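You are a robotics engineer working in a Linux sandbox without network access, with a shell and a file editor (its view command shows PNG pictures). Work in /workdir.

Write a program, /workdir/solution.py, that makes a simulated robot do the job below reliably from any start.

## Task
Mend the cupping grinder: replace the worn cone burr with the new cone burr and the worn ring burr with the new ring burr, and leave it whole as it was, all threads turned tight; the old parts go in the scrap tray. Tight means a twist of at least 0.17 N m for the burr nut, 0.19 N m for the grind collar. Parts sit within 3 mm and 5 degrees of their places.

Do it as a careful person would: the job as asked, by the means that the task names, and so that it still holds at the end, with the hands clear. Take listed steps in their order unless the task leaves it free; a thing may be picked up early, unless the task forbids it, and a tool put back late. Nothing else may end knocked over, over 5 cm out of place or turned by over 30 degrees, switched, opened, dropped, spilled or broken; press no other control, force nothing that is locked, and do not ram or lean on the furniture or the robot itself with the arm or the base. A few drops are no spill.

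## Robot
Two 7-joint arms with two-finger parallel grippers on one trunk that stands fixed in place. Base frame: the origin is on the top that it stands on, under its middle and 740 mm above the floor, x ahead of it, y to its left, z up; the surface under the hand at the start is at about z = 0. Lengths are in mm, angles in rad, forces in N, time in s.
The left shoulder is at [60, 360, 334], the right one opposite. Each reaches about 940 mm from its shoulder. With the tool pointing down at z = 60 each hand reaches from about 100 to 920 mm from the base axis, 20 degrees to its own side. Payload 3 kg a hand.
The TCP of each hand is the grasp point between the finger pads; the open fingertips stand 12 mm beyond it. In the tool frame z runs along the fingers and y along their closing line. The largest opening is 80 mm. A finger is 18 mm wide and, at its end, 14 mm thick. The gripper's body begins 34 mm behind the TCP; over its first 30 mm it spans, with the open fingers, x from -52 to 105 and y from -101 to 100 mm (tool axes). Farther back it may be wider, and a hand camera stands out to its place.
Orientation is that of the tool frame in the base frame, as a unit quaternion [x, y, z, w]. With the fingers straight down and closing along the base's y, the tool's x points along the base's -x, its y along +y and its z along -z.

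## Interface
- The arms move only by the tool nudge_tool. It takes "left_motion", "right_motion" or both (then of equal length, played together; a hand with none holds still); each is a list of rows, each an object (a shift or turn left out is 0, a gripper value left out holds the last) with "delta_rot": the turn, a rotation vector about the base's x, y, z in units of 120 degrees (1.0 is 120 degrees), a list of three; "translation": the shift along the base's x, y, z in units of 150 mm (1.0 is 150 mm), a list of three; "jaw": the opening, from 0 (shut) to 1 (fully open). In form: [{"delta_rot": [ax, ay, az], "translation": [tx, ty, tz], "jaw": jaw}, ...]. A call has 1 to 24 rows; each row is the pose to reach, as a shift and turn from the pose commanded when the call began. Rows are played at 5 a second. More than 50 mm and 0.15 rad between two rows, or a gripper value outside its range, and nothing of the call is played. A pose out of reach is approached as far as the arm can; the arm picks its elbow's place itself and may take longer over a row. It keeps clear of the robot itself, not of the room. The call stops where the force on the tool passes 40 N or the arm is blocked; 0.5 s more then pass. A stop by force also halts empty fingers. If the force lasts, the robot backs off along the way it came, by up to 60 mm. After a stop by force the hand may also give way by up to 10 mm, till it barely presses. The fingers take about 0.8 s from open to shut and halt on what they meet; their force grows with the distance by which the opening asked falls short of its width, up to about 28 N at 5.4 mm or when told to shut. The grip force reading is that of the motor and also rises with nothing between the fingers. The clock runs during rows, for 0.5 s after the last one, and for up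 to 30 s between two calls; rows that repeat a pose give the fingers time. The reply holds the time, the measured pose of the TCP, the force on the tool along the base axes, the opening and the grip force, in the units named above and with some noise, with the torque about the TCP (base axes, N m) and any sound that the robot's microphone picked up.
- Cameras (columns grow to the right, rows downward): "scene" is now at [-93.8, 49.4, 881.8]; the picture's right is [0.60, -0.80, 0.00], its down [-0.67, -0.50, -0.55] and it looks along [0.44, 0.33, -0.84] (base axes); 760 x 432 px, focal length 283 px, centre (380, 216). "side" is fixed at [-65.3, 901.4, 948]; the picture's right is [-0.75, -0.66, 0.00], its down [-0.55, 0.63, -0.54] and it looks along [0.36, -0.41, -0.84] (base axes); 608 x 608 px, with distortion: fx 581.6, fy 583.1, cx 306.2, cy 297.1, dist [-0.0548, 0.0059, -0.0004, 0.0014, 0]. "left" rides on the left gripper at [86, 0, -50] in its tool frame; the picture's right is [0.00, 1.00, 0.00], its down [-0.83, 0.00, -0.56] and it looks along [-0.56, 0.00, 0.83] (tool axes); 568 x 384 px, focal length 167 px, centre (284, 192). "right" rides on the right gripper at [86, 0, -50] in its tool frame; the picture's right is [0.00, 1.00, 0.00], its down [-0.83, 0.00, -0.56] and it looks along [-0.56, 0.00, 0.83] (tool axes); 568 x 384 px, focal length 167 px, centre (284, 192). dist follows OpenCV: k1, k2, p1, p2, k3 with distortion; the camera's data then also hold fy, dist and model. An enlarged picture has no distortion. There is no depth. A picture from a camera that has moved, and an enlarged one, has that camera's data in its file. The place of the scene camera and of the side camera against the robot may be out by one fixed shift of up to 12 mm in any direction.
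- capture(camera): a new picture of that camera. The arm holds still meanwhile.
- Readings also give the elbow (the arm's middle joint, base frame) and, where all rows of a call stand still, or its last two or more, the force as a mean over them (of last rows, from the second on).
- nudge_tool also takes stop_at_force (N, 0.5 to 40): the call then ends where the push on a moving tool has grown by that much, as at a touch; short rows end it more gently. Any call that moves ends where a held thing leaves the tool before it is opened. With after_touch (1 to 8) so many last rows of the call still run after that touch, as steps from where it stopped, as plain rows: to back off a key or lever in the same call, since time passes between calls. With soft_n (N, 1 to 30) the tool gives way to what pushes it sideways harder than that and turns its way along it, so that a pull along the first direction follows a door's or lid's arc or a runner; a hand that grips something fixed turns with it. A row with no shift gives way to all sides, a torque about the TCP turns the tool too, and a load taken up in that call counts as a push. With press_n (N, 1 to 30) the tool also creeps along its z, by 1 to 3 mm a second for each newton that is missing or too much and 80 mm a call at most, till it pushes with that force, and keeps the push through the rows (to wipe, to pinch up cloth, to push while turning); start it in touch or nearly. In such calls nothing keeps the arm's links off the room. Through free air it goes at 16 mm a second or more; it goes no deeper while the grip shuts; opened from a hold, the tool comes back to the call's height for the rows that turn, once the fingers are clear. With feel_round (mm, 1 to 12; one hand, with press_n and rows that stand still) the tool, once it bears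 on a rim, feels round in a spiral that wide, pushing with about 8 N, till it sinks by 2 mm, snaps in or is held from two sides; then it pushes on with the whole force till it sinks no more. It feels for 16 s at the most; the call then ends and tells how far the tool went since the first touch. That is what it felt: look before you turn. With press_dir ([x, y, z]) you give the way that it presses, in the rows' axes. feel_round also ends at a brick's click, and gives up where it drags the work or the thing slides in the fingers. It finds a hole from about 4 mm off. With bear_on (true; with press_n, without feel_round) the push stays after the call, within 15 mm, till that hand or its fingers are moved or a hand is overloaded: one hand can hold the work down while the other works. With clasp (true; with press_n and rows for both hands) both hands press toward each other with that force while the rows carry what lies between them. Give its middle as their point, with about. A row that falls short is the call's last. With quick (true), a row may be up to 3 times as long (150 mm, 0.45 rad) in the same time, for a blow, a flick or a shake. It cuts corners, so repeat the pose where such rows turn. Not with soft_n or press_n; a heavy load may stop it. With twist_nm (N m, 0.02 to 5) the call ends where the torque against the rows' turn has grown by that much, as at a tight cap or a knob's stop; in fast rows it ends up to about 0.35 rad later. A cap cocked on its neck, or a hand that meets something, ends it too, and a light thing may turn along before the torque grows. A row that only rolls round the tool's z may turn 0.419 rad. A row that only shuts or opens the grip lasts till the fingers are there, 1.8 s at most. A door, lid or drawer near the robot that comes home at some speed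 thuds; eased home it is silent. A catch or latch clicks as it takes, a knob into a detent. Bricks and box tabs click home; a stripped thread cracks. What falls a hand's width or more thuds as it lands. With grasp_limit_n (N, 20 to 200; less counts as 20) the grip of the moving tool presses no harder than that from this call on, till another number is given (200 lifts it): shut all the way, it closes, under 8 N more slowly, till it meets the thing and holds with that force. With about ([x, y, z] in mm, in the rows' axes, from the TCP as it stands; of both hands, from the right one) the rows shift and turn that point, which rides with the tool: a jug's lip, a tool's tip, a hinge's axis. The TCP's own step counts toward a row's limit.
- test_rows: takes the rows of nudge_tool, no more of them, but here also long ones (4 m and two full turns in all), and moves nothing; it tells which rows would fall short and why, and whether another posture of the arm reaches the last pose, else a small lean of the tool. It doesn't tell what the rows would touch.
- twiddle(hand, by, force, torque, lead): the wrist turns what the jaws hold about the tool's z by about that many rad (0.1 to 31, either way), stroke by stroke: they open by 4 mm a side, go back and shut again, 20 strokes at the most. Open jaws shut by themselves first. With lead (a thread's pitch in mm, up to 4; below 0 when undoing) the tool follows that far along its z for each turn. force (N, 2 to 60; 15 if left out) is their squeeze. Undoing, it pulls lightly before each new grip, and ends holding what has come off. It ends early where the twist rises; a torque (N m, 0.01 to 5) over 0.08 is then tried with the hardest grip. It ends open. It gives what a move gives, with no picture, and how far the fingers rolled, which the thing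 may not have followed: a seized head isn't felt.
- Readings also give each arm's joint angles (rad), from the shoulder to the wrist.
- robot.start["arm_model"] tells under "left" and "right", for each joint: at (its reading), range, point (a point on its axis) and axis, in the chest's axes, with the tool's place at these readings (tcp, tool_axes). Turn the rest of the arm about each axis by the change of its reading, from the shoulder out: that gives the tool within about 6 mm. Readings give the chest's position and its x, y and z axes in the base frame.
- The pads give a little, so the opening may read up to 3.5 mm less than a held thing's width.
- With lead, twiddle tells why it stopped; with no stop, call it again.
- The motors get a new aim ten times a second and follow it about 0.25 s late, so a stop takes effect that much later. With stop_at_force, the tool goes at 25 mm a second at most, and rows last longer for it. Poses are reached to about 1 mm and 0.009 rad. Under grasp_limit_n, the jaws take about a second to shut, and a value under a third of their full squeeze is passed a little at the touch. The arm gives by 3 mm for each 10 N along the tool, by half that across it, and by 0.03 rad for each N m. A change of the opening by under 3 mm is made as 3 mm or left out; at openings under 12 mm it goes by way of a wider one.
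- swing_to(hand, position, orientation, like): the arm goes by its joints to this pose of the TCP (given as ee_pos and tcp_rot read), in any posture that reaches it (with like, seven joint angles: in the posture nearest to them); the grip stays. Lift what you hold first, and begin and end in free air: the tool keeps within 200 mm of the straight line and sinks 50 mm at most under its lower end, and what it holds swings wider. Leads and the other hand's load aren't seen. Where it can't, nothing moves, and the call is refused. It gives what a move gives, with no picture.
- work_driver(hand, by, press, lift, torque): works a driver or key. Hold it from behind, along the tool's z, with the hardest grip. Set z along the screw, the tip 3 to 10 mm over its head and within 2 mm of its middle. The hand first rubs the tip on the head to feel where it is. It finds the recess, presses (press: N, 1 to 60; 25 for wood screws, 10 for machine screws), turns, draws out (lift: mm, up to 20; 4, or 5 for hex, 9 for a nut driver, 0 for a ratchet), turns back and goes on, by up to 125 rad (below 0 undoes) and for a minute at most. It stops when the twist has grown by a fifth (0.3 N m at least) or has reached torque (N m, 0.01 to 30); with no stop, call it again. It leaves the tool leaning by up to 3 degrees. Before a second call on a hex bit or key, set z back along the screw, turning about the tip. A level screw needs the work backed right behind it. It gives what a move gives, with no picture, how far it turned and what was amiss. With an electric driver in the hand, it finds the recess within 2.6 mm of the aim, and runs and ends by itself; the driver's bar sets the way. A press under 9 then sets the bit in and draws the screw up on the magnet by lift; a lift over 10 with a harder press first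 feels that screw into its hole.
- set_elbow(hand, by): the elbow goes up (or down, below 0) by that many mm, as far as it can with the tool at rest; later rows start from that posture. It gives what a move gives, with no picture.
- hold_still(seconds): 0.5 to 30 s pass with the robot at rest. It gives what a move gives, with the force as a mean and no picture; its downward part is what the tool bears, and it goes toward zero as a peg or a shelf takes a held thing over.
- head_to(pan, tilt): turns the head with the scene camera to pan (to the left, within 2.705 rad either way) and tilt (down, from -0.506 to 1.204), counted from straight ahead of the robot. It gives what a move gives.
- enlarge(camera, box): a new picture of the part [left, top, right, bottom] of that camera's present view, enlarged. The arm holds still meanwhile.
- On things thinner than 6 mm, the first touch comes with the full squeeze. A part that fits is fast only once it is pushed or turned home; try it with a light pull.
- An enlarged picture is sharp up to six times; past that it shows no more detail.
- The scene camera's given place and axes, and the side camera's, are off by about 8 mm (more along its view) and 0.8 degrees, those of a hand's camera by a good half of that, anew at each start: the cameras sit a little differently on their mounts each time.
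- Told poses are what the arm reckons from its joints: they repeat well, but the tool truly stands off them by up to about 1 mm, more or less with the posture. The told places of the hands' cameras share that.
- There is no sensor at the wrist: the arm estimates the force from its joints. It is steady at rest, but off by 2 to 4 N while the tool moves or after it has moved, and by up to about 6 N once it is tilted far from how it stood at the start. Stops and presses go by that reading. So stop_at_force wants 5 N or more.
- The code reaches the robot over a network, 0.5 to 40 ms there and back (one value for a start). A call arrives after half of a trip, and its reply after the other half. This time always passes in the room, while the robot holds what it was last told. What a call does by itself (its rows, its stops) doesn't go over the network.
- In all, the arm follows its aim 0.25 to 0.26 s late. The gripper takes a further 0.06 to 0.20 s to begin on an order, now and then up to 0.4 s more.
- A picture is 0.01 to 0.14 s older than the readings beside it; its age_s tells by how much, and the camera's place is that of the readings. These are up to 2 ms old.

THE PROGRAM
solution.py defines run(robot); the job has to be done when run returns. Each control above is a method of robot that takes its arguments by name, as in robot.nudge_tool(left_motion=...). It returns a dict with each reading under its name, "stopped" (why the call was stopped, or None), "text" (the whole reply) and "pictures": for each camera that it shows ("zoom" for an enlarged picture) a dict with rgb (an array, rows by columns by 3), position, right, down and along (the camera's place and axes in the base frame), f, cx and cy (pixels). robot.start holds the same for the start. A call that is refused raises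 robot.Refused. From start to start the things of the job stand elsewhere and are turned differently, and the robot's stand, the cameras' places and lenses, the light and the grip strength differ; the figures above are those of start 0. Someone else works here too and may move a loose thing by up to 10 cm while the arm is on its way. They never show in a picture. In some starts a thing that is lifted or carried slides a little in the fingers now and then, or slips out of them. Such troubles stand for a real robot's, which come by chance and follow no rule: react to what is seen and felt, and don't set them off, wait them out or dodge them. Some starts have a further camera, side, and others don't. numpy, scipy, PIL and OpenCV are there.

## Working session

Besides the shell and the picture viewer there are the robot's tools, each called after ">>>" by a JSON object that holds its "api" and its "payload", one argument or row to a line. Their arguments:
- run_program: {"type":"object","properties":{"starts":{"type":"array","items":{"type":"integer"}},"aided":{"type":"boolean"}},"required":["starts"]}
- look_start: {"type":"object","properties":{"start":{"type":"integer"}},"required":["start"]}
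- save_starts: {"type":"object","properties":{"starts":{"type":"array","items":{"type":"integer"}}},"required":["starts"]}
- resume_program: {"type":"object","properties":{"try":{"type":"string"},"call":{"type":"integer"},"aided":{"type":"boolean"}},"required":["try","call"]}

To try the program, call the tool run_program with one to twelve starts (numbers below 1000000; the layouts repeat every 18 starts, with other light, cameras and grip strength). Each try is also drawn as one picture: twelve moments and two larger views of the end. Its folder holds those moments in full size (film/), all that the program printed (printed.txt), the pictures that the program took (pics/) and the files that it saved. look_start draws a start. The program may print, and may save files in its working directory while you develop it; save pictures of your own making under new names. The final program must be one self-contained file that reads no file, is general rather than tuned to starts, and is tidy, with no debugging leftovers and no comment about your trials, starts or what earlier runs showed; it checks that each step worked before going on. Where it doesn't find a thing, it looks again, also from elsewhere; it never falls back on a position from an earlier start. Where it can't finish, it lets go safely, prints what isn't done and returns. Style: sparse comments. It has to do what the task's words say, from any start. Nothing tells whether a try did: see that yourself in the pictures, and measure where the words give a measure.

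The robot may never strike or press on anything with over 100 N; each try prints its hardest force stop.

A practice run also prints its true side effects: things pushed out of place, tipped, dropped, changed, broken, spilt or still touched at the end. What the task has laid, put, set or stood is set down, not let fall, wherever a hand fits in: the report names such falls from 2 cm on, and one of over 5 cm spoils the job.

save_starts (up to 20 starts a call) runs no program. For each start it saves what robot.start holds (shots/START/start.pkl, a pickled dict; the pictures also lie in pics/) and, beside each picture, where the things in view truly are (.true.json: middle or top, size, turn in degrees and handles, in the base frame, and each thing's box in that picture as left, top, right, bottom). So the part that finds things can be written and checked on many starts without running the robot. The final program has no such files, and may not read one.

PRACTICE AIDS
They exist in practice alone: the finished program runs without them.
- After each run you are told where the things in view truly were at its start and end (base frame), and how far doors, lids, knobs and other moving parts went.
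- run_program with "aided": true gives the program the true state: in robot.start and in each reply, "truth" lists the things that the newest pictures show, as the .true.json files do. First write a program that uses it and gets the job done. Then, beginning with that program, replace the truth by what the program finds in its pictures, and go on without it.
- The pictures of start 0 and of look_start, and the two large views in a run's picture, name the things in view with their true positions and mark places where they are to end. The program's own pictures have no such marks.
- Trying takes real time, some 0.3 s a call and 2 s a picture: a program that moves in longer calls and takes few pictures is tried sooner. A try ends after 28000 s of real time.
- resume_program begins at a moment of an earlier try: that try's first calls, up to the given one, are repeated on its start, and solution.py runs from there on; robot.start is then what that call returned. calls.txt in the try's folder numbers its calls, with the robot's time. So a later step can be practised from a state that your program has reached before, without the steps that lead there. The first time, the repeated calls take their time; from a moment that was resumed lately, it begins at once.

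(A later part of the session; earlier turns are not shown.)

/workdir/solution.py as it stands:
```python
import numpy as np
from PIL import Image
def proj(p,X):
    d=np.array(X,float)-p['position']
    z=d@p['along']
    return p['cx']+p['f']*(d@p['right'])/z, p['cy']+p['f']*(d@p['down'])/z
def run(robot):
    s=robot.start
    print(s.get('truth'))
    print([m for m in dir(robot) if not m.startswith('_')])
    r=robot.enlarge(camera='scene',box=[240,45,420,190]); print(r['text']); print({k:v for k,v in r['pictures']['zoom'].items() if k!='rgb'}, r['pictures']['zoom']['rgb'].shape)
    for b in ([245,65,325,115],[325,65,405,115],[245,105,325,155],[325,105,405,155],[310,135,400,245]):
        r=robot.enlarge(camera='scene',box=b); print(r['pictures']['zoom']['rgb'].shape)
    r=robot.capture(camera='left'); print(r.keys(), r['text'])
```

View /workdir/pics/m.png

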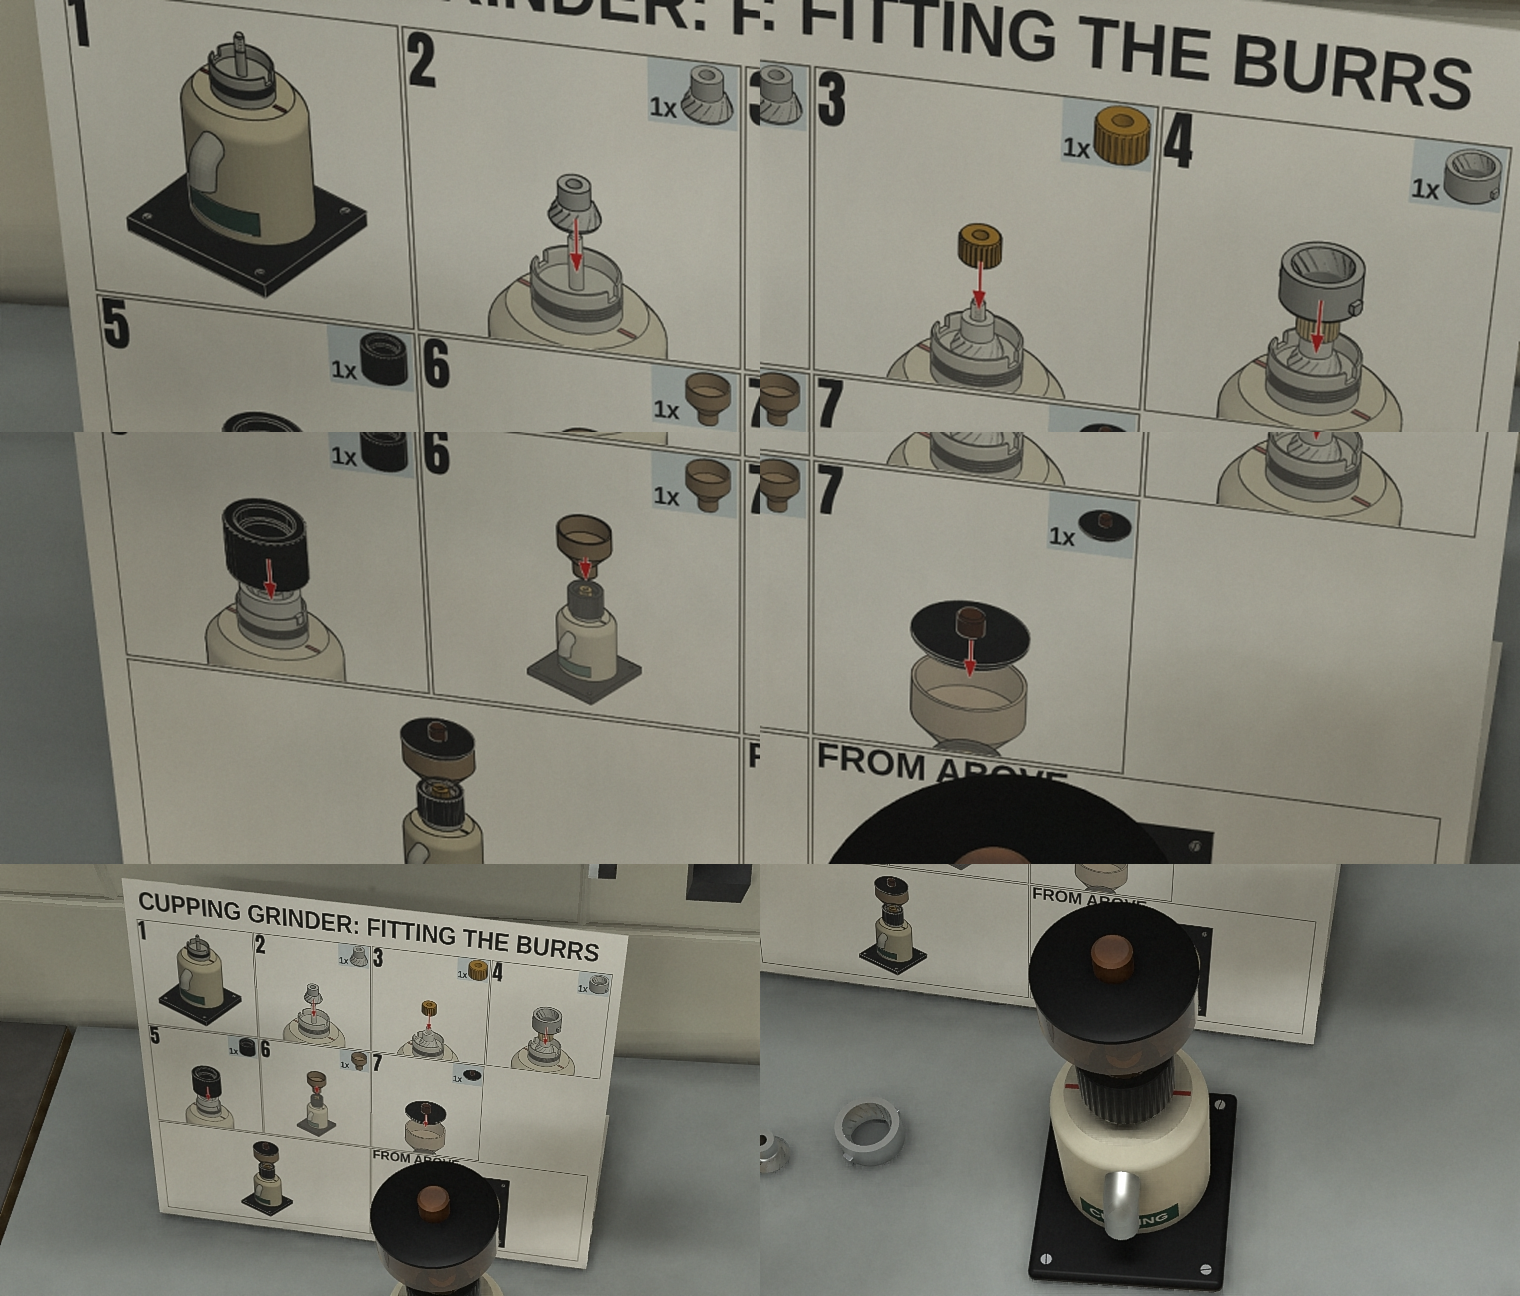

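```bash
mkdir -p /workdir/dev; cd /workdir/dev; cat > xlib.py <<'EOF'
import numpy as np, pickle
from scipy.spatial.transform import Rotation as Rot
np.set_printoptions(precision=2, suppress=True, linewidth=160)
DOWN=np.diag([-1.,1,-1])
def down(yaw): return Rot.from_euler('z',yaw).as_matrix()@DOWN
def proj(p,X):
    d=np.array(X,float)-p['position']
    z=d@p['along']
    return p['cx']+p['f']*(d@p['right'])/z, p['cy']+p['f']*(d@p['down'])/z
class X:
    def __init__(s,robot,h='left'):
        s.robot=robot; s.h=h; s.r=robot.hold_still(seconds=0.5); s.log=[]
    def pos(s): return np.array(s.r[s.h+'_ee_pos'],float)
    def rot(s): return Rot.from_quat(s.r[s.h+'_tcp_rot']).as_matrix()
    def show(s,tag=''):
        r=s.r;h=s.h
        extra=[l for l in r['text'].split('\n') if not l.startswith(('left_','right_','chest','head pan','time'))]
        print(f"{tag} t={r['time']} p={r[h+'_ee_pos']} rv={np.degrees(Rot.from_matrix(s.rot()@DOWN.T).as_rotvec())} F={r[h+'_contact_force']} T={r[h+'_torque']} o={r[h+'_opening']} g={r[h+'_grip_force']} q={np.array(r[h+'_joint angles'])} stop={r['stopped']} {extra}")
    def go(s,p=None,R=None,jaw=None,step=45,hold=0,tag=None,**kw):
        p0,R0=s.pos(),s.rot()
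        d=np.zeros(3) if p is None else np.array(p,float)-p0
        rv=np.zeros(3) if R is None else Rot.from_matrix(R@R0.T).as_rotvec()
        n=max(1,int(np.ceil(max(np.linalg.norm(d)/step,np.linalg.norm(rv)/0.14))))
        k=int(np.ceil(n/(24-hold))); m=int(np.ceil(n/k))
        for j in range(k):
            rows=[dict(translation=list(d/k*min(i+1,m)/m/150),delta_rot=list(rv/k*min(i+1,m)/m/np.radians(120))) for i in range(m+hold)]
            if jaw is not None:
                for x in rows: x['jaw']=jaw/80
            s.r=s.robot.nudge_tool(**{s.h+'_motion':rows},**kw)
            if s.r['stopped']: break
        if tag: s.show(tag)
        return s.r
    def to(s,p,R,tag=None,**kw):
        s.go(p,R,**kw); s.go(p,R,tag=tag,hold=1)
    def jaw(s,w,tag=None,**kw):
        s.r=s.robot.nudge_tool(**{s.h+'_motion':[dict(jaw=w/80)]*2},**kw)
        if tag: s.show(tag)
    def zoom(s,P,rad,cam=None,full=False):
        cam=cam or s.h
        c=s.robot.capture(camera=cam); p=c['pictures'][cam]
        u,v=proj(p,P); z=(np.array(P)-p['position'])@p['along']; a=max(rad*p['f']/z,p['rgb'].shape[0]/12); b=a*p['rgb'].shape[1]/p['rgb'].shape[0]
        r=s.robot.enlarge(camera=cam,box=[u-b,v-a,u+b,v+a])
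        s.truth=r.get('truth') or c.get('truth')
        return r['pictures']['zoom']
    def tr(s):
        for t in s.truth or []:
            if t['name'] not in('scrap tray','grinder leaflet'): print('   ',t['name'],t['centre'],t['size'],t['yaw'],t['tilt'],t['foot_top_z'])
EOF
cat > mk.sh <<'EOF'
#!/bin/bash
cd /workdir/dev; cat "$@" > /workdir/solution.py; python3 -m py_compile /workdir/solution.py
EOF
chmod +x mk.sh
cat > mont.py <<'EOF'
import sys,glob,numpy as np
from PIL import Image,ImageDraw
def mont(files,cols=3,out='/workdir/pics/m.png',scale=1.0):
    ims=[Image.open(f).convert('RGB') for f in files]
    w,h=[int(x*scale) for x in ims[0].size]
    rows=(len(ims)+cols-1)//cols
    M=Image.new('RGB',(w*cols,h*rows))
    for i,(im,f) in enumerate(zip(ims,files)):
        im=im.copy(); k=min(w/im.size[0],h/im.size[1]); im=im.resize((int(im.size[0]*k),int(im.size[1]*k)),Image.LANCZOS); ImageDraw.Draw(im).text((3,3),f.split('/')[-1],fill=(255,255,0)); M.paste(im,(i%cols*w,i//cols*h))
    M.save(out)
if __name__=='__main__':
    mont(sys.argv[3:],int(sys.argv[1]),scale=float(sys.argv[2]))
EOF
cat > e1.py <<'EOF'
def run(robot):
    x=X(robot); G=np.array([356,100,0.])
    x.to([371,287,120],down(0),tag='a')
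    x.zoom([371,287,11],35)
    x.to([371,287,45],down(0),tag='a')
    x.zoom([371,287,11],30)
    x.to([353,357,45],down(0),tag='a')
    x.zoom([353,357,11],20)
    x.to([353,357,330],down(0),tag='a')
    x.to(G+[0,0,310],down(0),tag='a')
    x.zoom(G+[0,0,230],70)
    x.to(G+[0,0,253],down(0),tag='a',step=20)
    x.jaw(0,tag='grip')
    x.go(G+[0,0,330],tag='lift',step=15)
    x.zoom(G+[0,0,320],60); x.tr()
    x.go([200,0,330]); x.go([200,0,60]); x.to([200,0,40],down(0))
    x.go([200,0,10],step=4,stop_at_force=6,tag='set')
    x.jaw(80,tag='open')
    x.go([200,0,100]); x.zoom([200,0,15],60); x.tr()
    x.go([200,0,320]); x.to(G+[0,0,300],down(0))
    x.zoom(G+[0,0,220],70); x.tr()
    x.zoom(G+[0,0,180],100,cam='side')
EOF
./mk.sh xlib.py e1.py
```

```text
(no output)
```

>>> {"api": "run_program", "payload": {
  "starts": [7],
  "aided": true
}}

```text
start 7: the program ran to its end; ended at 34 s after 41 calls; force stops 0; side effects: none; picture: runs/003_start7/film.png
truly, at the start (base frame, mm): new cone burr middle [353.0, 357.0, 11.0], turned -109.0 degrees; new ring burr middle [371.0, 287.0, 11.0], turned 148.0 degrees; bean hopper middle [356.0, 100.0, 196.0], turned -90.0 degrees; hopper lid middle [356.0, 100.0, 245.0], turned -90.0 degrees; grind collar middle [356.0, 100.0, 144.0], turned -90.0 degrees; scrap tray top [219.0, -216.0, 4.0], turned -93.0 degrees; grinder leaflet middle [582.0, 185.0, 133.0], turned -95.0 degrees
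truly, at the end (base frame, mm): new cone burr middle [353.0, 357.0, 11.0], turned -109.0 degrees; new ring burr middle [371.0, 287.0, 11.0], turned 148.0 degrees; bean hopper middle [356.0, 100.0, 196.0], turned -89.0 degrees; hopper lid middle [199.0, 0.0, 14.0], turned -91.0 degrees; burr nut middle [356.0, 100.0, 158.0], turned -90.0 degrees; grind collar middle [356.0, 100.0, 144.0], turned -90.0 degrees; worn ring burr middle [356.0, 100.0, 140.0], turned -90.0 degrees; scrap tray top [219.0, -216.0, 4.0], turned -93.0 degrees; grinder leaflet middle [582.0, 185.0, 133.0], turned -95.0 degrees
-0.26] o=21.0 g=28.2 q=[-0.34 -0.83  0.93  2.52  0.67  1.27  0.17] stop=None ["left joints allow a turn about the tool's z of: [4.363, -2.094]"]
    new cone burr [353.0, 357.0, 11.0] [28.0, 28.0, 22.0] -109.0 0 [0.0, 22.0]
    new ring burr [371.0, 287.0, 11.0] [50.0, 43.0, 22.0] 148.0 0 [0.0, 22.0]
    bean hopper [356.0, 100.0, 196.0] [88.0, 88.0, 84.0] -89.0 0 [154.0, 238.0]
    hopper lid [354.0, 101.0, 317.0] [92.0, 92.0, 28.0] -91.0 0 [303.0, 331.0]
    burr nut [356.0, 100.0, 158.0] [22.0, 22.0, 14.0] -90.0 0 [151.0, 165.0]
    grind collar [356.0, 100.0, 144.0] [58.0, 58.0, 41.0] -90.0 0 [123.0, 164.0]
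    worn ring burr [356.0, 100.0, 140.0] [50.0, 43.0, 22.0] -90.0 0 [129.0, 151.0]
set t=27.6 p=[200.2, -0.3, 24.1] rv=[0.11 0.   0.11] F=[-0.7, -2.5, 1.0] T=[0.09, 0.04, 0.17] o=21.0 g=27.3 q=[-0.69 -0.71  2.16  2.58  1.39  0.59  0.25] stop=stopped in row 6 (left hand): the force on the tool changed by as much as was asked; the commanded pose now lies on the row's line, as far along as the tool got ["left joints allow a turn about the tool's z of: [4.363, 0.0]", "stopped in row 6 (left hand): the force on the tool changed by as much as was asked; the commanded pose now lies on the row's line, as far along as the tool got"]
open t=29.1 p=[200.1, -0.3, 24.0] rv=[0.11 0.   0.11] F=[-0.9, -2.5, -0.1] T=[0.1, 0.04, 0.15] o=80.1 g=0.0 q=[-0.69 -0.71  2.16  2.58  1.39  0.59  0.25] stop=None ["left joints allow a turn about the tool's z of: [4.363, 0.0]"]
    new cone burr [353.0, 357.0, 11.0] [28.0, 28.0, 22.0] -109.0 0 [0.0, 22.0]
    new ring burr [371.0, 287.0, 11.0] [50.0, 43.0, 22.0] 148.0 0 [0.0, 22.0]
    bean hopper [356.0, 100.0, 196.0] [88.0, 88.0, 84.0] -89.0 0 [154.0, 238.0]
    hopper lid [199.0, 0.0, 14.0] [92.0, 92.0, 28.0] -91.0 0 [0.0, 28.0]
    grind collar [356.0, 100.0, 144.0] [58.0, 58.0, 41.0] -90.0 0 [123.0, 164.0]
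    screen lid [296.0, -390.0, 12.0] [104.0, 104.0, 24.0] -90.0 0 [0.0, 24.0]
    new cone burr [353.0, 357.0, 11.0] [28.0, 28.0, 22.0] -109.0 0 [0.0, 22.0]
    new ring burr [371.0, 287.0, 11.0] [50.0, 43.0, 22.0] 148.0 0 [0.0, 22.0]
    bean hopper [356.0, 100.0, 196.0] [88.0, 88.0, 84.0] -89.0 0 [154.0, 238.0]
    hopper lid [199.0, 0.0, 14.0] [92.0, 92.0, 28.0] -91.0 0 [0.0, 28.0]
    burr nut [356.0, 100.0, 158.0] [22.0, 22.0, 14.0] -90.0 0 [151.0, 165.0]
    grind collar [356.0, 100.0, 144.0] [58.0, 58.0, 41.0] -90.0 0 [123.0, 164.0]
    worn ring burr [356.0, 100.0, 140.0] [50.0, 43.0, 22.0] -90.0 0 [129.0, 151.0]
```

```bash
cd /workdir; grep -v "^   " runs/003_start7/printed.txt | cut -c1-230 | head -9; python3 dev/mont.py 3 1 runs/003_start7/pics/*zoom.png runs/003_start7/pics/0{12,27}*left.png 2>/dev/null || python3 dev/mont.py 3 1 runs/003_start7/pics/*zoom.png
```

```text
a t=4.0 p=[371.9, 287.0, 119.8] rv=[0.   0.11 0.  ] F=[-0.7, -2.1, -1.4] T=[0.06, 0.12, 0.1] o=80.1 g=0.0 q=[ 0.07 -0.18  0.19  2.97  0.1   0.35  0.16] stop=None ["left joints allow a turn about the tool's z of: [4.538, -2.618]"]
a t=5.9 p=[370.7, 287.4, 45.1] rv=[-0.23 -0.23  0.  ] F=[0.1, -1.2, 0.5] T=[0.07, 0.2, -0.02] o=80.1 g=0.0 q=[ 0.09  0.17  0.07  2.93 -0.24  0.04  0.4 ] stop=None ["left joints allow a turn about the tool's z of: [4.712, -2.618]"]
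a t=9.2 p=[352.6, 356.3, 44.8] rv=[-0.23  0.34  0.11] F=[-0.5, -0.2, -0.8] T=[0.01, 0.23, 0.02] o=80.1 g=0.0 q=[-0.12  0.14  0.05  3.   -0.28  0.01  0.21] stop=None ["left joints allow a turn about the tool's z of: [4.538, -2.793]
a t=13.0 p=[353.1, 357.4, 330.1] rv=[ 0.23  0.11 -0.11] F=[-1.8, -1.9, -2.3] T=[0.22, 0.01, -0.05] o=80.1 g=0.0 q=[-0.51 -0.94  0.46  2.79  0.38  1.26 -0.35] stop=None ["left joints allow a turn about the tool's z of: [4.538, -2.2
a t=15.6 p=[356.0, 100.8, 309.8] rv=[-0.23  0.   -0.11] F=[0.6, -1.2, -1.2] T=[-0.2, 0.24, 0.24] o=80.1 g=0.1 q=[-0.35 -0.81  0.96  2.54  0.69  1.23  0.16] stop=None ["left joints allow a turn about the tool's z of: [4.363, -2.094
a t=17.6 p=[356.7, 99.6, 254.8] rv=[-0.11 -0.23  0.46] F=[0.2, 0.1, 7.3] T=[0.08, 0.23, 0.29] o=80.1 g=0.0 q=[-0.39 -0.75  1.09  2.62  0.76  1.07  0.15] stop=None ["left joints allow a turn about the tool's z of: [4.363, -2.094]"]
grip t=19.3 p=[356.9, 98.9, 255.1] rv=[ 0.   -0.46  0.  ] F=[-0.6, 0.1, 10.5] T=[-0.08, 0.16, 0.22] o=21.0 g=28.1 q=[-0.38 -0.75  1.09  2.62  0.76  1.06  0.15] stop=None ["left joints allow a turn about the tool's z of: [4.363, -2
lift t=20.8 p=[354.7, 101.4, 327.1] rv=[-0.11 -0.34  0.  ] F=[-1.6, -0.7, -4.1] T=[0.05, -0.11, -0.26] o=21.0 g=28.2 q=[-0.34 -0.83  0.93  2.52  0.67  1.27  0.17] stop=None ["left joints allow a turn about the tool's z of: [4.363,
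set t=27.6 p=[200.2, -0.3, 24.1] rv=[0.11 0.   0.11] F=[-0.7, -2.5, 1.0] T=[0.09, 0.04, 0.17] o=21.0 g=27.3 q=[-0.69 -0.71  2.16  2.58  1.39  0.59  0.25] stop=stopped in row 6 (left hand): the force on the tool changed by as much 
```

View /workdir/pics/m.png

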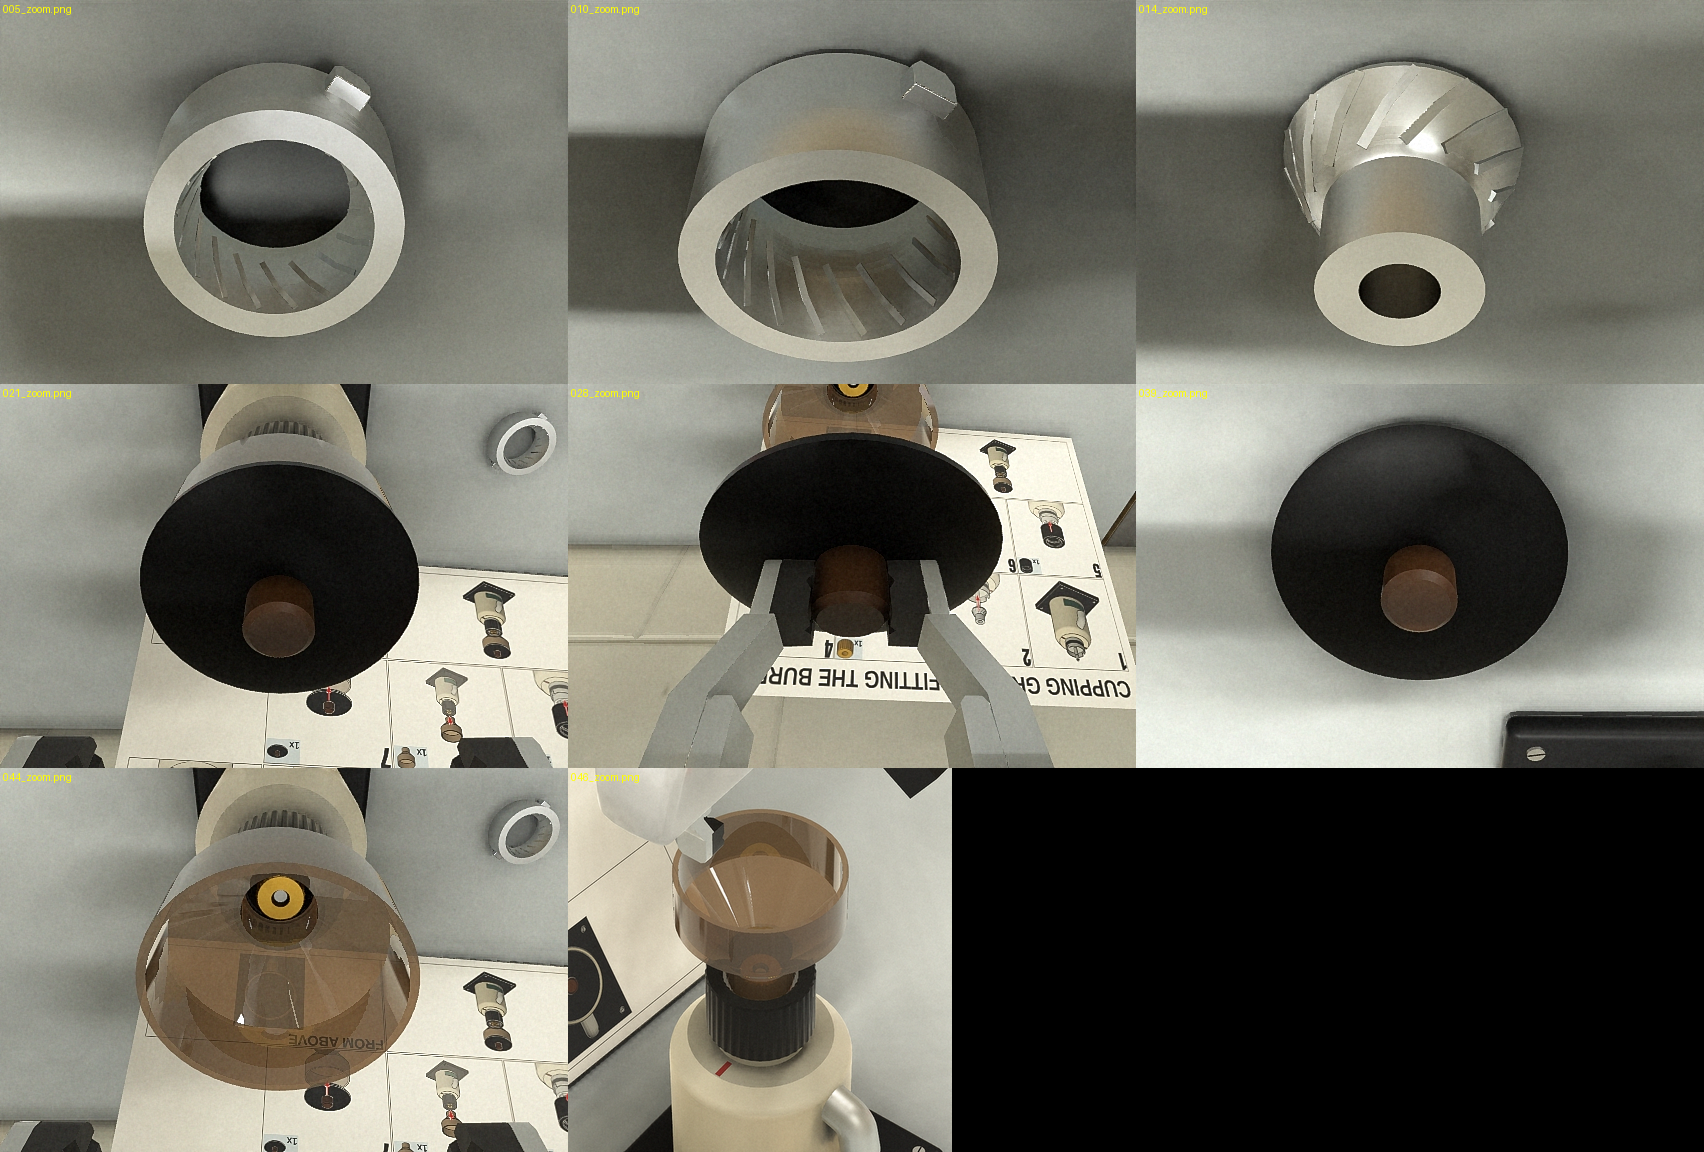

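```bash
cd /workdir/dev; python3 - <<'EOF'
s=open('xlib.py').read()
s=s.replace("""if not l.startswith(('left_','right_','chest','head pan','time'))]""","""if not l.startswith(('left_','right_','chest','head pan','time','left joints','right joints','stopped in'))]""")
s=s.replace(""" q={np.array(r[h+'_joint angles'])} stop={r['stopped']}""",""" q7={r[h+'_joint angles'][6]} stop={(r['stopped'] or '')[:70]}""")
s=s.replace("""    def tr(s):
        for t in s.truth or []:
            if t['name'] not in('scrap tray','grinder leaflet')""","""    def tr(s,*names):
        for t in s.truth or []:
            if any(n in t['name'] for n in names)""")
open('xlib.py','w').write(s)
EOF
cat > e2.py <<'EOF'
def run(robot):
    x=X(robot); G=np.array([356,100,0.])
    x.to(G+[0,42.5,270],down(0),jaw=30)
    x.to(G+[0,42.5,231],down(0),step=15,tag='at')
    x.jaw(0,tag='grip')
    x.zoom(G+[0,0,220],70)
    x.go(G+[0,42.5,260],step=5,tag='lift')
    x.go(G+[0,42.5,300],step=10,tag='lift')
    x.zoom(G+[0,0,250],80); x.tr('hopper')
    x.zoom(G+[0,0,220],100,cam='side')
    x.go([260,230+42.5,300]); x.go([260,272.5,110]); x.to([260,272.5,90],down(0))
    x.go([260,272.5,70],step=4,stop_at_force=6,tag='set')
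    x.jaw(30,tag='open')
    x.go([260,272.5,140]); x.zoom([260,230,50],70); x.tr('hopper')
    x.go([260,272.5,230],jaw=80); x.to(G+[0,0,220],down(0))
    x.zoom(G+[0,0,155],40); x.tr('collar','nut','worn')
    x.to(G+[0,0,156],down(0),step=15,tag='at')
    x.jaw(0,tag='grip')
    x.zoom(G+[0,0,155],40)
    x.r=robot.twiddle(hand='left',by=-12,force=40,lead=-1.5); x.show('tw')
    x.zoom(G+[0,0,155],40); x.tr('collar')
EOF
./mk.sh xlib.py e2.py
```

```text
(no output)
```

>>> {"api": "resume_program", "payload": {
  "try": "runs/003_start7",
  "call": 41,
  "aided": true
}}

```text
start 7: the program ran to its end; ended at 126 s after 37 calls; force stops 0; side effects: none; picture: runs/004_start7/film.png
truly, at the start (base frame, mm): new cone burr middle [353.0, 357.0, 11.0], turned -109.0 degrees; new ring burr middle [371.0, 287.0, 11.0], turned 148.0 degrees; bean hopper middle [356.0, 100.0, 196.0], turned -90.0 degrees; hopper lid middle [356.0, 100.0, 245.0], turned -90.0 degrees; grind collar middle [356.0, 100.0, 144.0], turned -90.0 degrees; scrap tray top [219.0, -216.0, 4.0], turned -93.0 degrees; grinder leaflet middle [582.0, 185.0, 133.0], turned -95.0 degrees
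truly, at the end (base frame, mm): new cone burr middle [353.0, 357.0, 11.0], turned -109.0 degrees; new ring burr middle [371.0, 287.0, 11.0], turned 148.0 degrees; bean hopper middle [224.0, 249.0, 36.0], turned -103.0 degrees; hopper lid middle [199.0, 0.0, 14.0], turned -91.0 degrees; burr nut middle [356.0, 100.0, 158.0], turned -90.0 degrees; grind collar middle [356.0, 100.0, 148.0], turned -123.0 degrees; worn ring burr middle [356.0, 100.0, 140.0], turned -90.0 degrees; scrap tray top [219.0, -216.0, 4.0], turned -93.0 degrees; grinder leaflet middle [582.0, 185.0, 133.0], turned -95.0 degrees; scrap tray middle [219.0, -216.0, 11.0], turned -93.0 degrees
at t=38.8 p=[355.5, 142.4, 230.6] rv=[-0.11  0.11  0.34] F=[1.1, -0.7, -0.9] T=[0.0, 0.37, 0.12] o=29.7 g=0.0 q7=0.213 stop= []
grip t=40.1 p=[355.6, 142.5, 230.5] rv=[-0.11  0.11  0.34] F=[1.2, -0.6, -0.9] T=[0.0, 0.36, 0.15] o=2.2 g=27.9 q7=0.213 stop= []
lift t=41.8 p=[355.8, 142.9, 260.1] rv=[0.   0.11 0.34] F=[2.2, -0.4, -1.5] T=[-0.14, 0.46, 0.04] o=2.0 g=27.8 q7=0.215 stop= []
lift t=43.1 p=[356.4, 142.3, 300.3] rv=[0.   0.23 0.34] F=[-1.1, -2.2, -2.0] T=[0.16, 0.12, -0.07] o=2.0 g=28.1 q7=0.222 stop= []
    bean hopper [357.0, 99.0, 266.0] [88.0, 88.0, 84.0] -89.0 0 [224.0, 308.0]
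    hopper lid [199.0, 0.0, 14.0] [92.0, 92.0, 28.0] -91.0 0 [0.0, 28.0]
set t=50.2 p=[266.1, 270.2, 231.4] rv=[0.34 1.15 0.46] F=[-0.1, -2.8, -1.5] T=[0.22, 0.27, 0.29] o=2.0 g=28.0 q7=1.297 stop= ['left hand out of reach, approached as far as the arm can: row 2 (row 2: joint 2, 4 at its end (1 is at the shoulder); short by 4.0 mm and 0.0 rad)']
open t=51.5 p=[266.1, 270.2, 231.4] rv=[0.34 1.15 0.46] F=[-0.2, -2.8, -0.9] T=[0.19, 0.26, 0.31] o=30.0 g=0.3 q7=1.297 stop= ['heard: thud']
    bean hopper [224.0, 249.0, 36.0] [88.0, 88.0, 84.0] -103.0 64 [-35.0, 107.0]
    hopper lid [199.0, 0.0, 14.0] [92.0, 92.0, 28.0] -91.0 0 [0.0, 28.0]
    burr nut [356.0, 100.0, 158.0] [22.0, 22.0, 14.0] -90.0 0 [151.0, 165.0]
    grind collar [356.0, 100.0, 144.0] [58.0, 58.0, 41.0] -90.0 0 [123.0, 164.0]
    worn cone burr [356.0, 100.0, 140.0] [28.0, 28.0, 22.0] -90.0 0 [129.0, 151.0]
    worn ring burr [356.0, 100.0, 140.0] [50.0, 43.0, 22.0] -90.0 0 [129.0, 151.0]
at t=58.2 p=[355.8, 100.0, 156.3] rv=[ 0.    0.11 -0.34] F=[-0.5, -2.5, -1.8] T=[0.09, 0.13, 0.26] o=80.1 g=0.1 q7=1.583 stop= []
grip t=59.9 p=[355.8, 100.0, 156.2] rv=[ 0.    0.11 -0.34] F=[-0.7, -2.5, -1.7] T=[0.08, 0.14, 0.24] o=57.7 g=27.8 q7=1.585 stop= []
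tw t=126.0 p=[354.4, 100.4, 161.9] rv=[  0.    -0.58 -33.24] F=[0.8, -1.3, -0.7] T=[-0.07, 0.3, 0.17] o=72.8 g=0.1 q7=0.398 stop= ['fingers rolled: -12.008', 'strokes: 6']
    grind collar [356.0, 100.0, 148.0] [58.0, 58.0, 41.0] -123.0 0 [127.0, 168.0]
```

```bash
cd /workdir; python3 dev/mont.py 3 0.95 shots/{11,5,15,13,16,17}/pics/000_side.png; python3 - <<'EOF'
from PIL import Image
import glob
import sys; sys.path.insert(0,'/workdir/dev')
from mont import mont
f=sorted(glob.glob('/workdir/runs/004_start7/pics/*zoom.png'))
print(f, Image.open(sorted(glob.glob('/workdir/runs/004_start7/film/*'))[0]).size)
mont(f+[sorted(glob.glob('/workdir/runs/004_start7/film/*'))[-1]],4,'/workdir/pics/m2.png',0.8)
EOF
```

```text
['/workdir/runs/004_start7/pics/047_zoom.png', '/workdir/runs/004_start7/pics/056_zoom.png', '/workdir/runs/004_start7/pics/061_zoom.png', '/workdir/runs/004_start7/pics/063_zoom.png', '/workdir/runs/004_start7/pics/075_zoom.png', '/workdir/runs/004_start7/pics/080_zoom.png', '/workdir/runs/004_start7/pics/086_zoom.png', '/workdir/runs/004_start7/pics/090_zoom.png'] (640, 400)
```

View /workdir/pics/m.png

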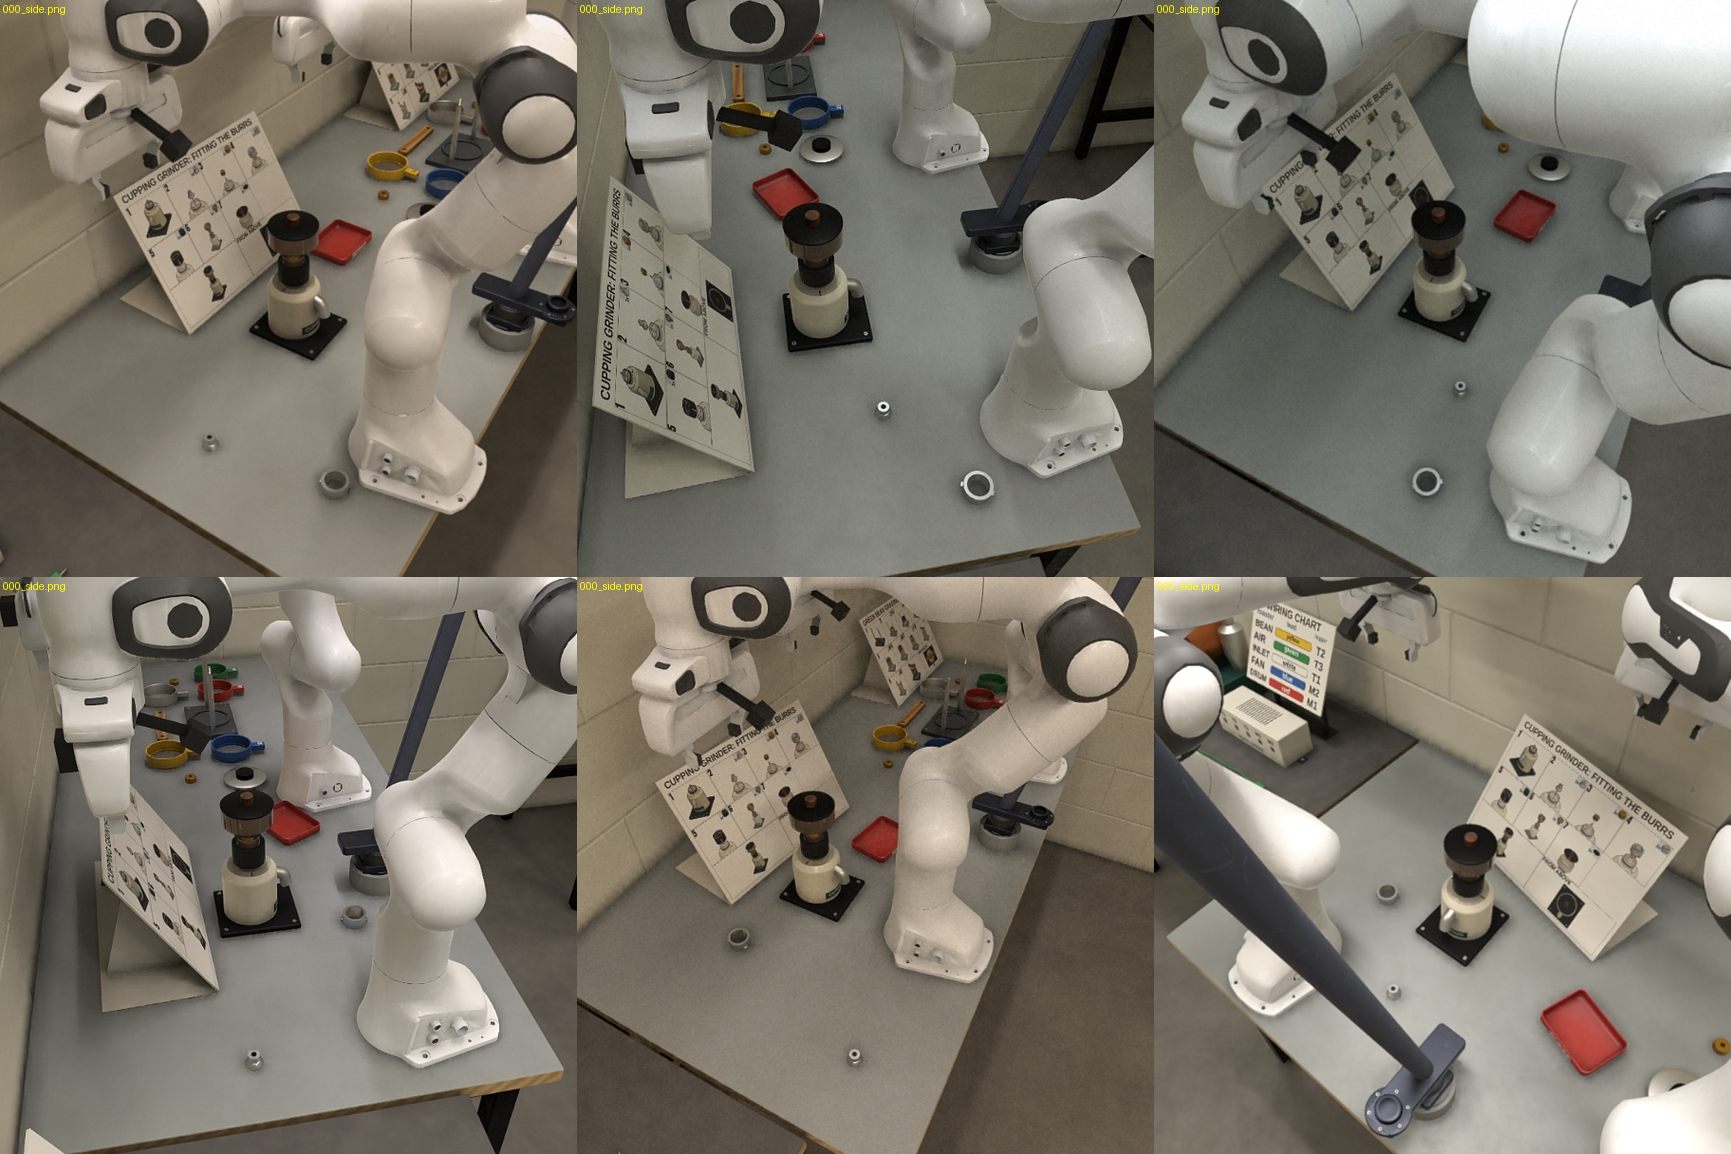

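View /workdir/pics/m2.png

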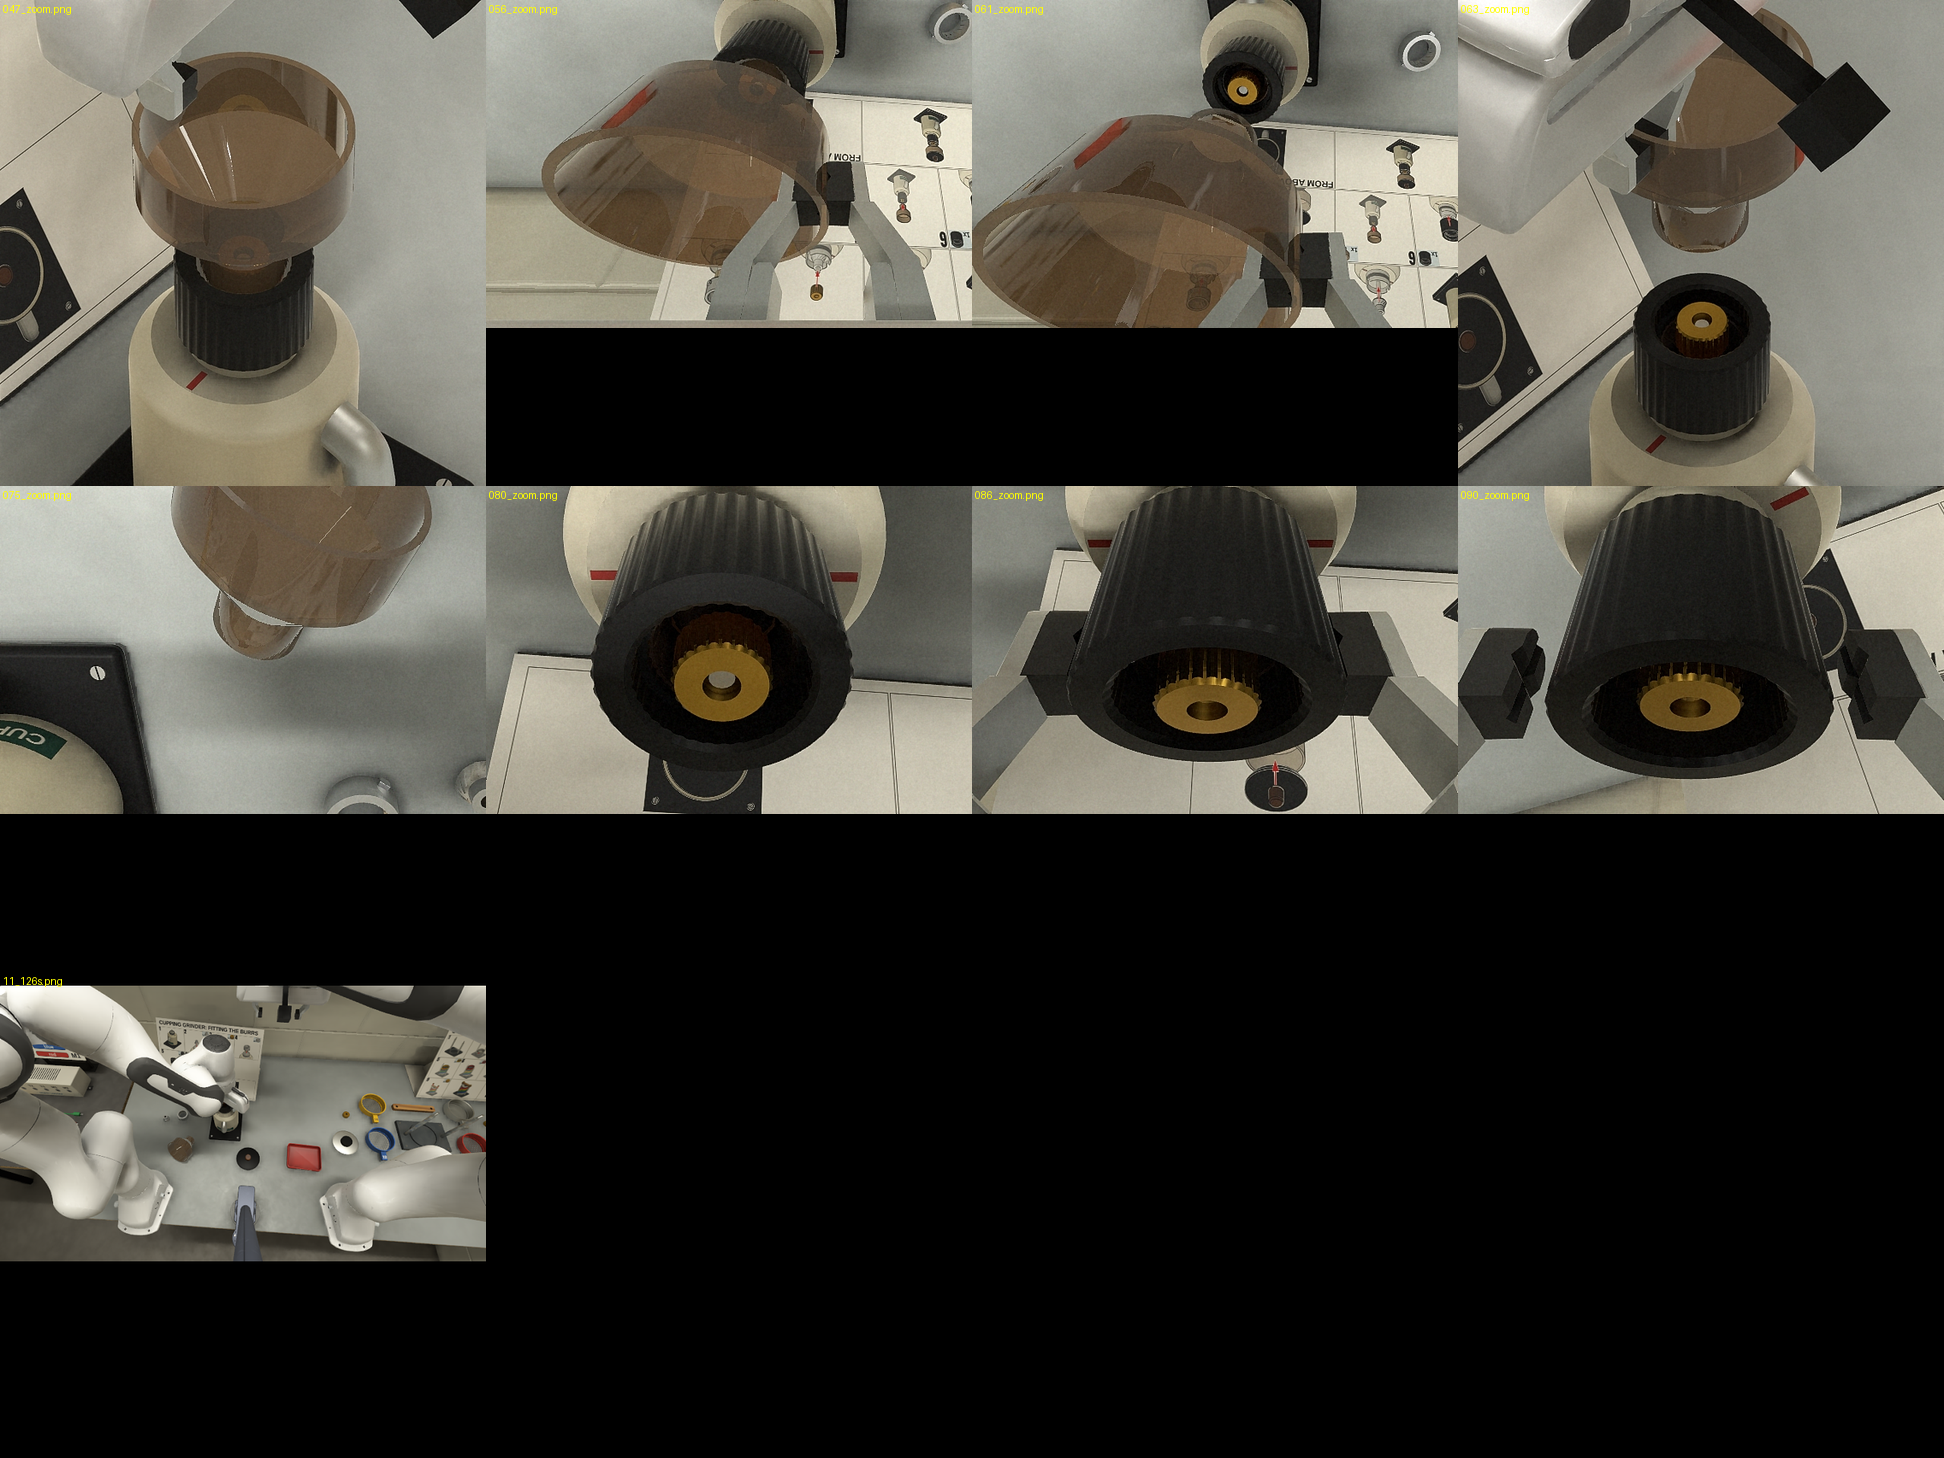

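>>> {"api": "save_starts", "payload": {
  "starts": [18,19,20,21,22,23,29,31,34,47,1001,1002,1003,5004,5005,5006,77777,123456,999998,999999]
}}

```text
shots/18: start.pkl, pics/000_scene.true.json, pics/000_right.true.json, pics/000_left.true.json, pics/000_side.true.json
shots/19: start.pkl, pics/000_scene.true.json, pics/000_right.true.json, pics/000_left.true.json, pics/000_side.true.json
shots/20: start.pkl, pics/000_scene.true.json, pics/000_right.true.json, pics/000_left.true.json, pics/000_side.true.json
shots/21: start.pkl, pics/000_scene.true.json, pics/000_right.true.json, pics/000_left.true.json, pics/000_side.true.json
shots/22: start.pkl, pics/000_scene.true.json, pics/000_right.true.json, pics/000_left.true.json, pics/000_side.true.json
shots/23: start.pkl, pics/000_scene.true.json, pics/000_right.true.json, pics/000_left.true.json, pics/000_side.true.json
shots/29: start.pkl, pics/000_scene.true.json, pics/000_right.true.json, pics/000_left.true.json, pics/000_side.true.json
shots/31: start.pkl, pics/000_scene.true.json, pics/000_right.true.json, pics/000_left.true.json, pics/000_side.true.json
shots/34: start.pkl, pics/000_scene.true.json, pics/000_right.true.json, pics/000_left.true.json, pics/000_side.true.json
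shots/47: start.pkl, pics/000_scene.true.json, pics/000_right.true.json, pics/000_left.true.json, pics/000_side.true.json
shots/1001: start.pkl, pics/000_scene.true.json, pics/000_right.true.json, pics/000_left.true.json, pics/000_side.true.json
shots/1002: start.pkl, pics/000_scene.true.json, pics/000_right.true.json, pics/000_left.true.json, pics/000_side.true.json
shots/1003: start.pkl, pics/000_scene.true.json, pics/000_right.true.json, pics/000_left.true.json, pics/000_side.true.json
shots/5004: start.pkl, pics/000_scene.true.json, pics/000_right.true.json, pics/000_left.true.json, pics/000_side.true.json
shots/5005: start.pkl, pics/000_scene.true.json, pics/000_right.true.json, pics/000_left.true.json, pics/000_side.true.json
shots/5006: start.pkl, pics/000_scene.true.json, pics/000_right.true.json, pics/000_left.true.json, pics/000_side.true.json
shots/77777: start.pkl, pics/000_scene.true.json, pics/000_right.true.json, pics/000_left.true.json, pics/000_side.true.json
shots/123456: start.pkl, pics/000_scene.true.json, pics/000_right.true.json, pics/000_left.true.json, pics/000_side.true.json
shots/999998: start.pkl, pics/000_scene.true.json, pics/000_right.true.json, pics/000_left.true.json, pics/000_side.true.json
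shots/999999: start.pkl, pics/000_scene.true.json, pics/000_right.true.json, pics/000_left.true.json, pics/000_side.true.json
```

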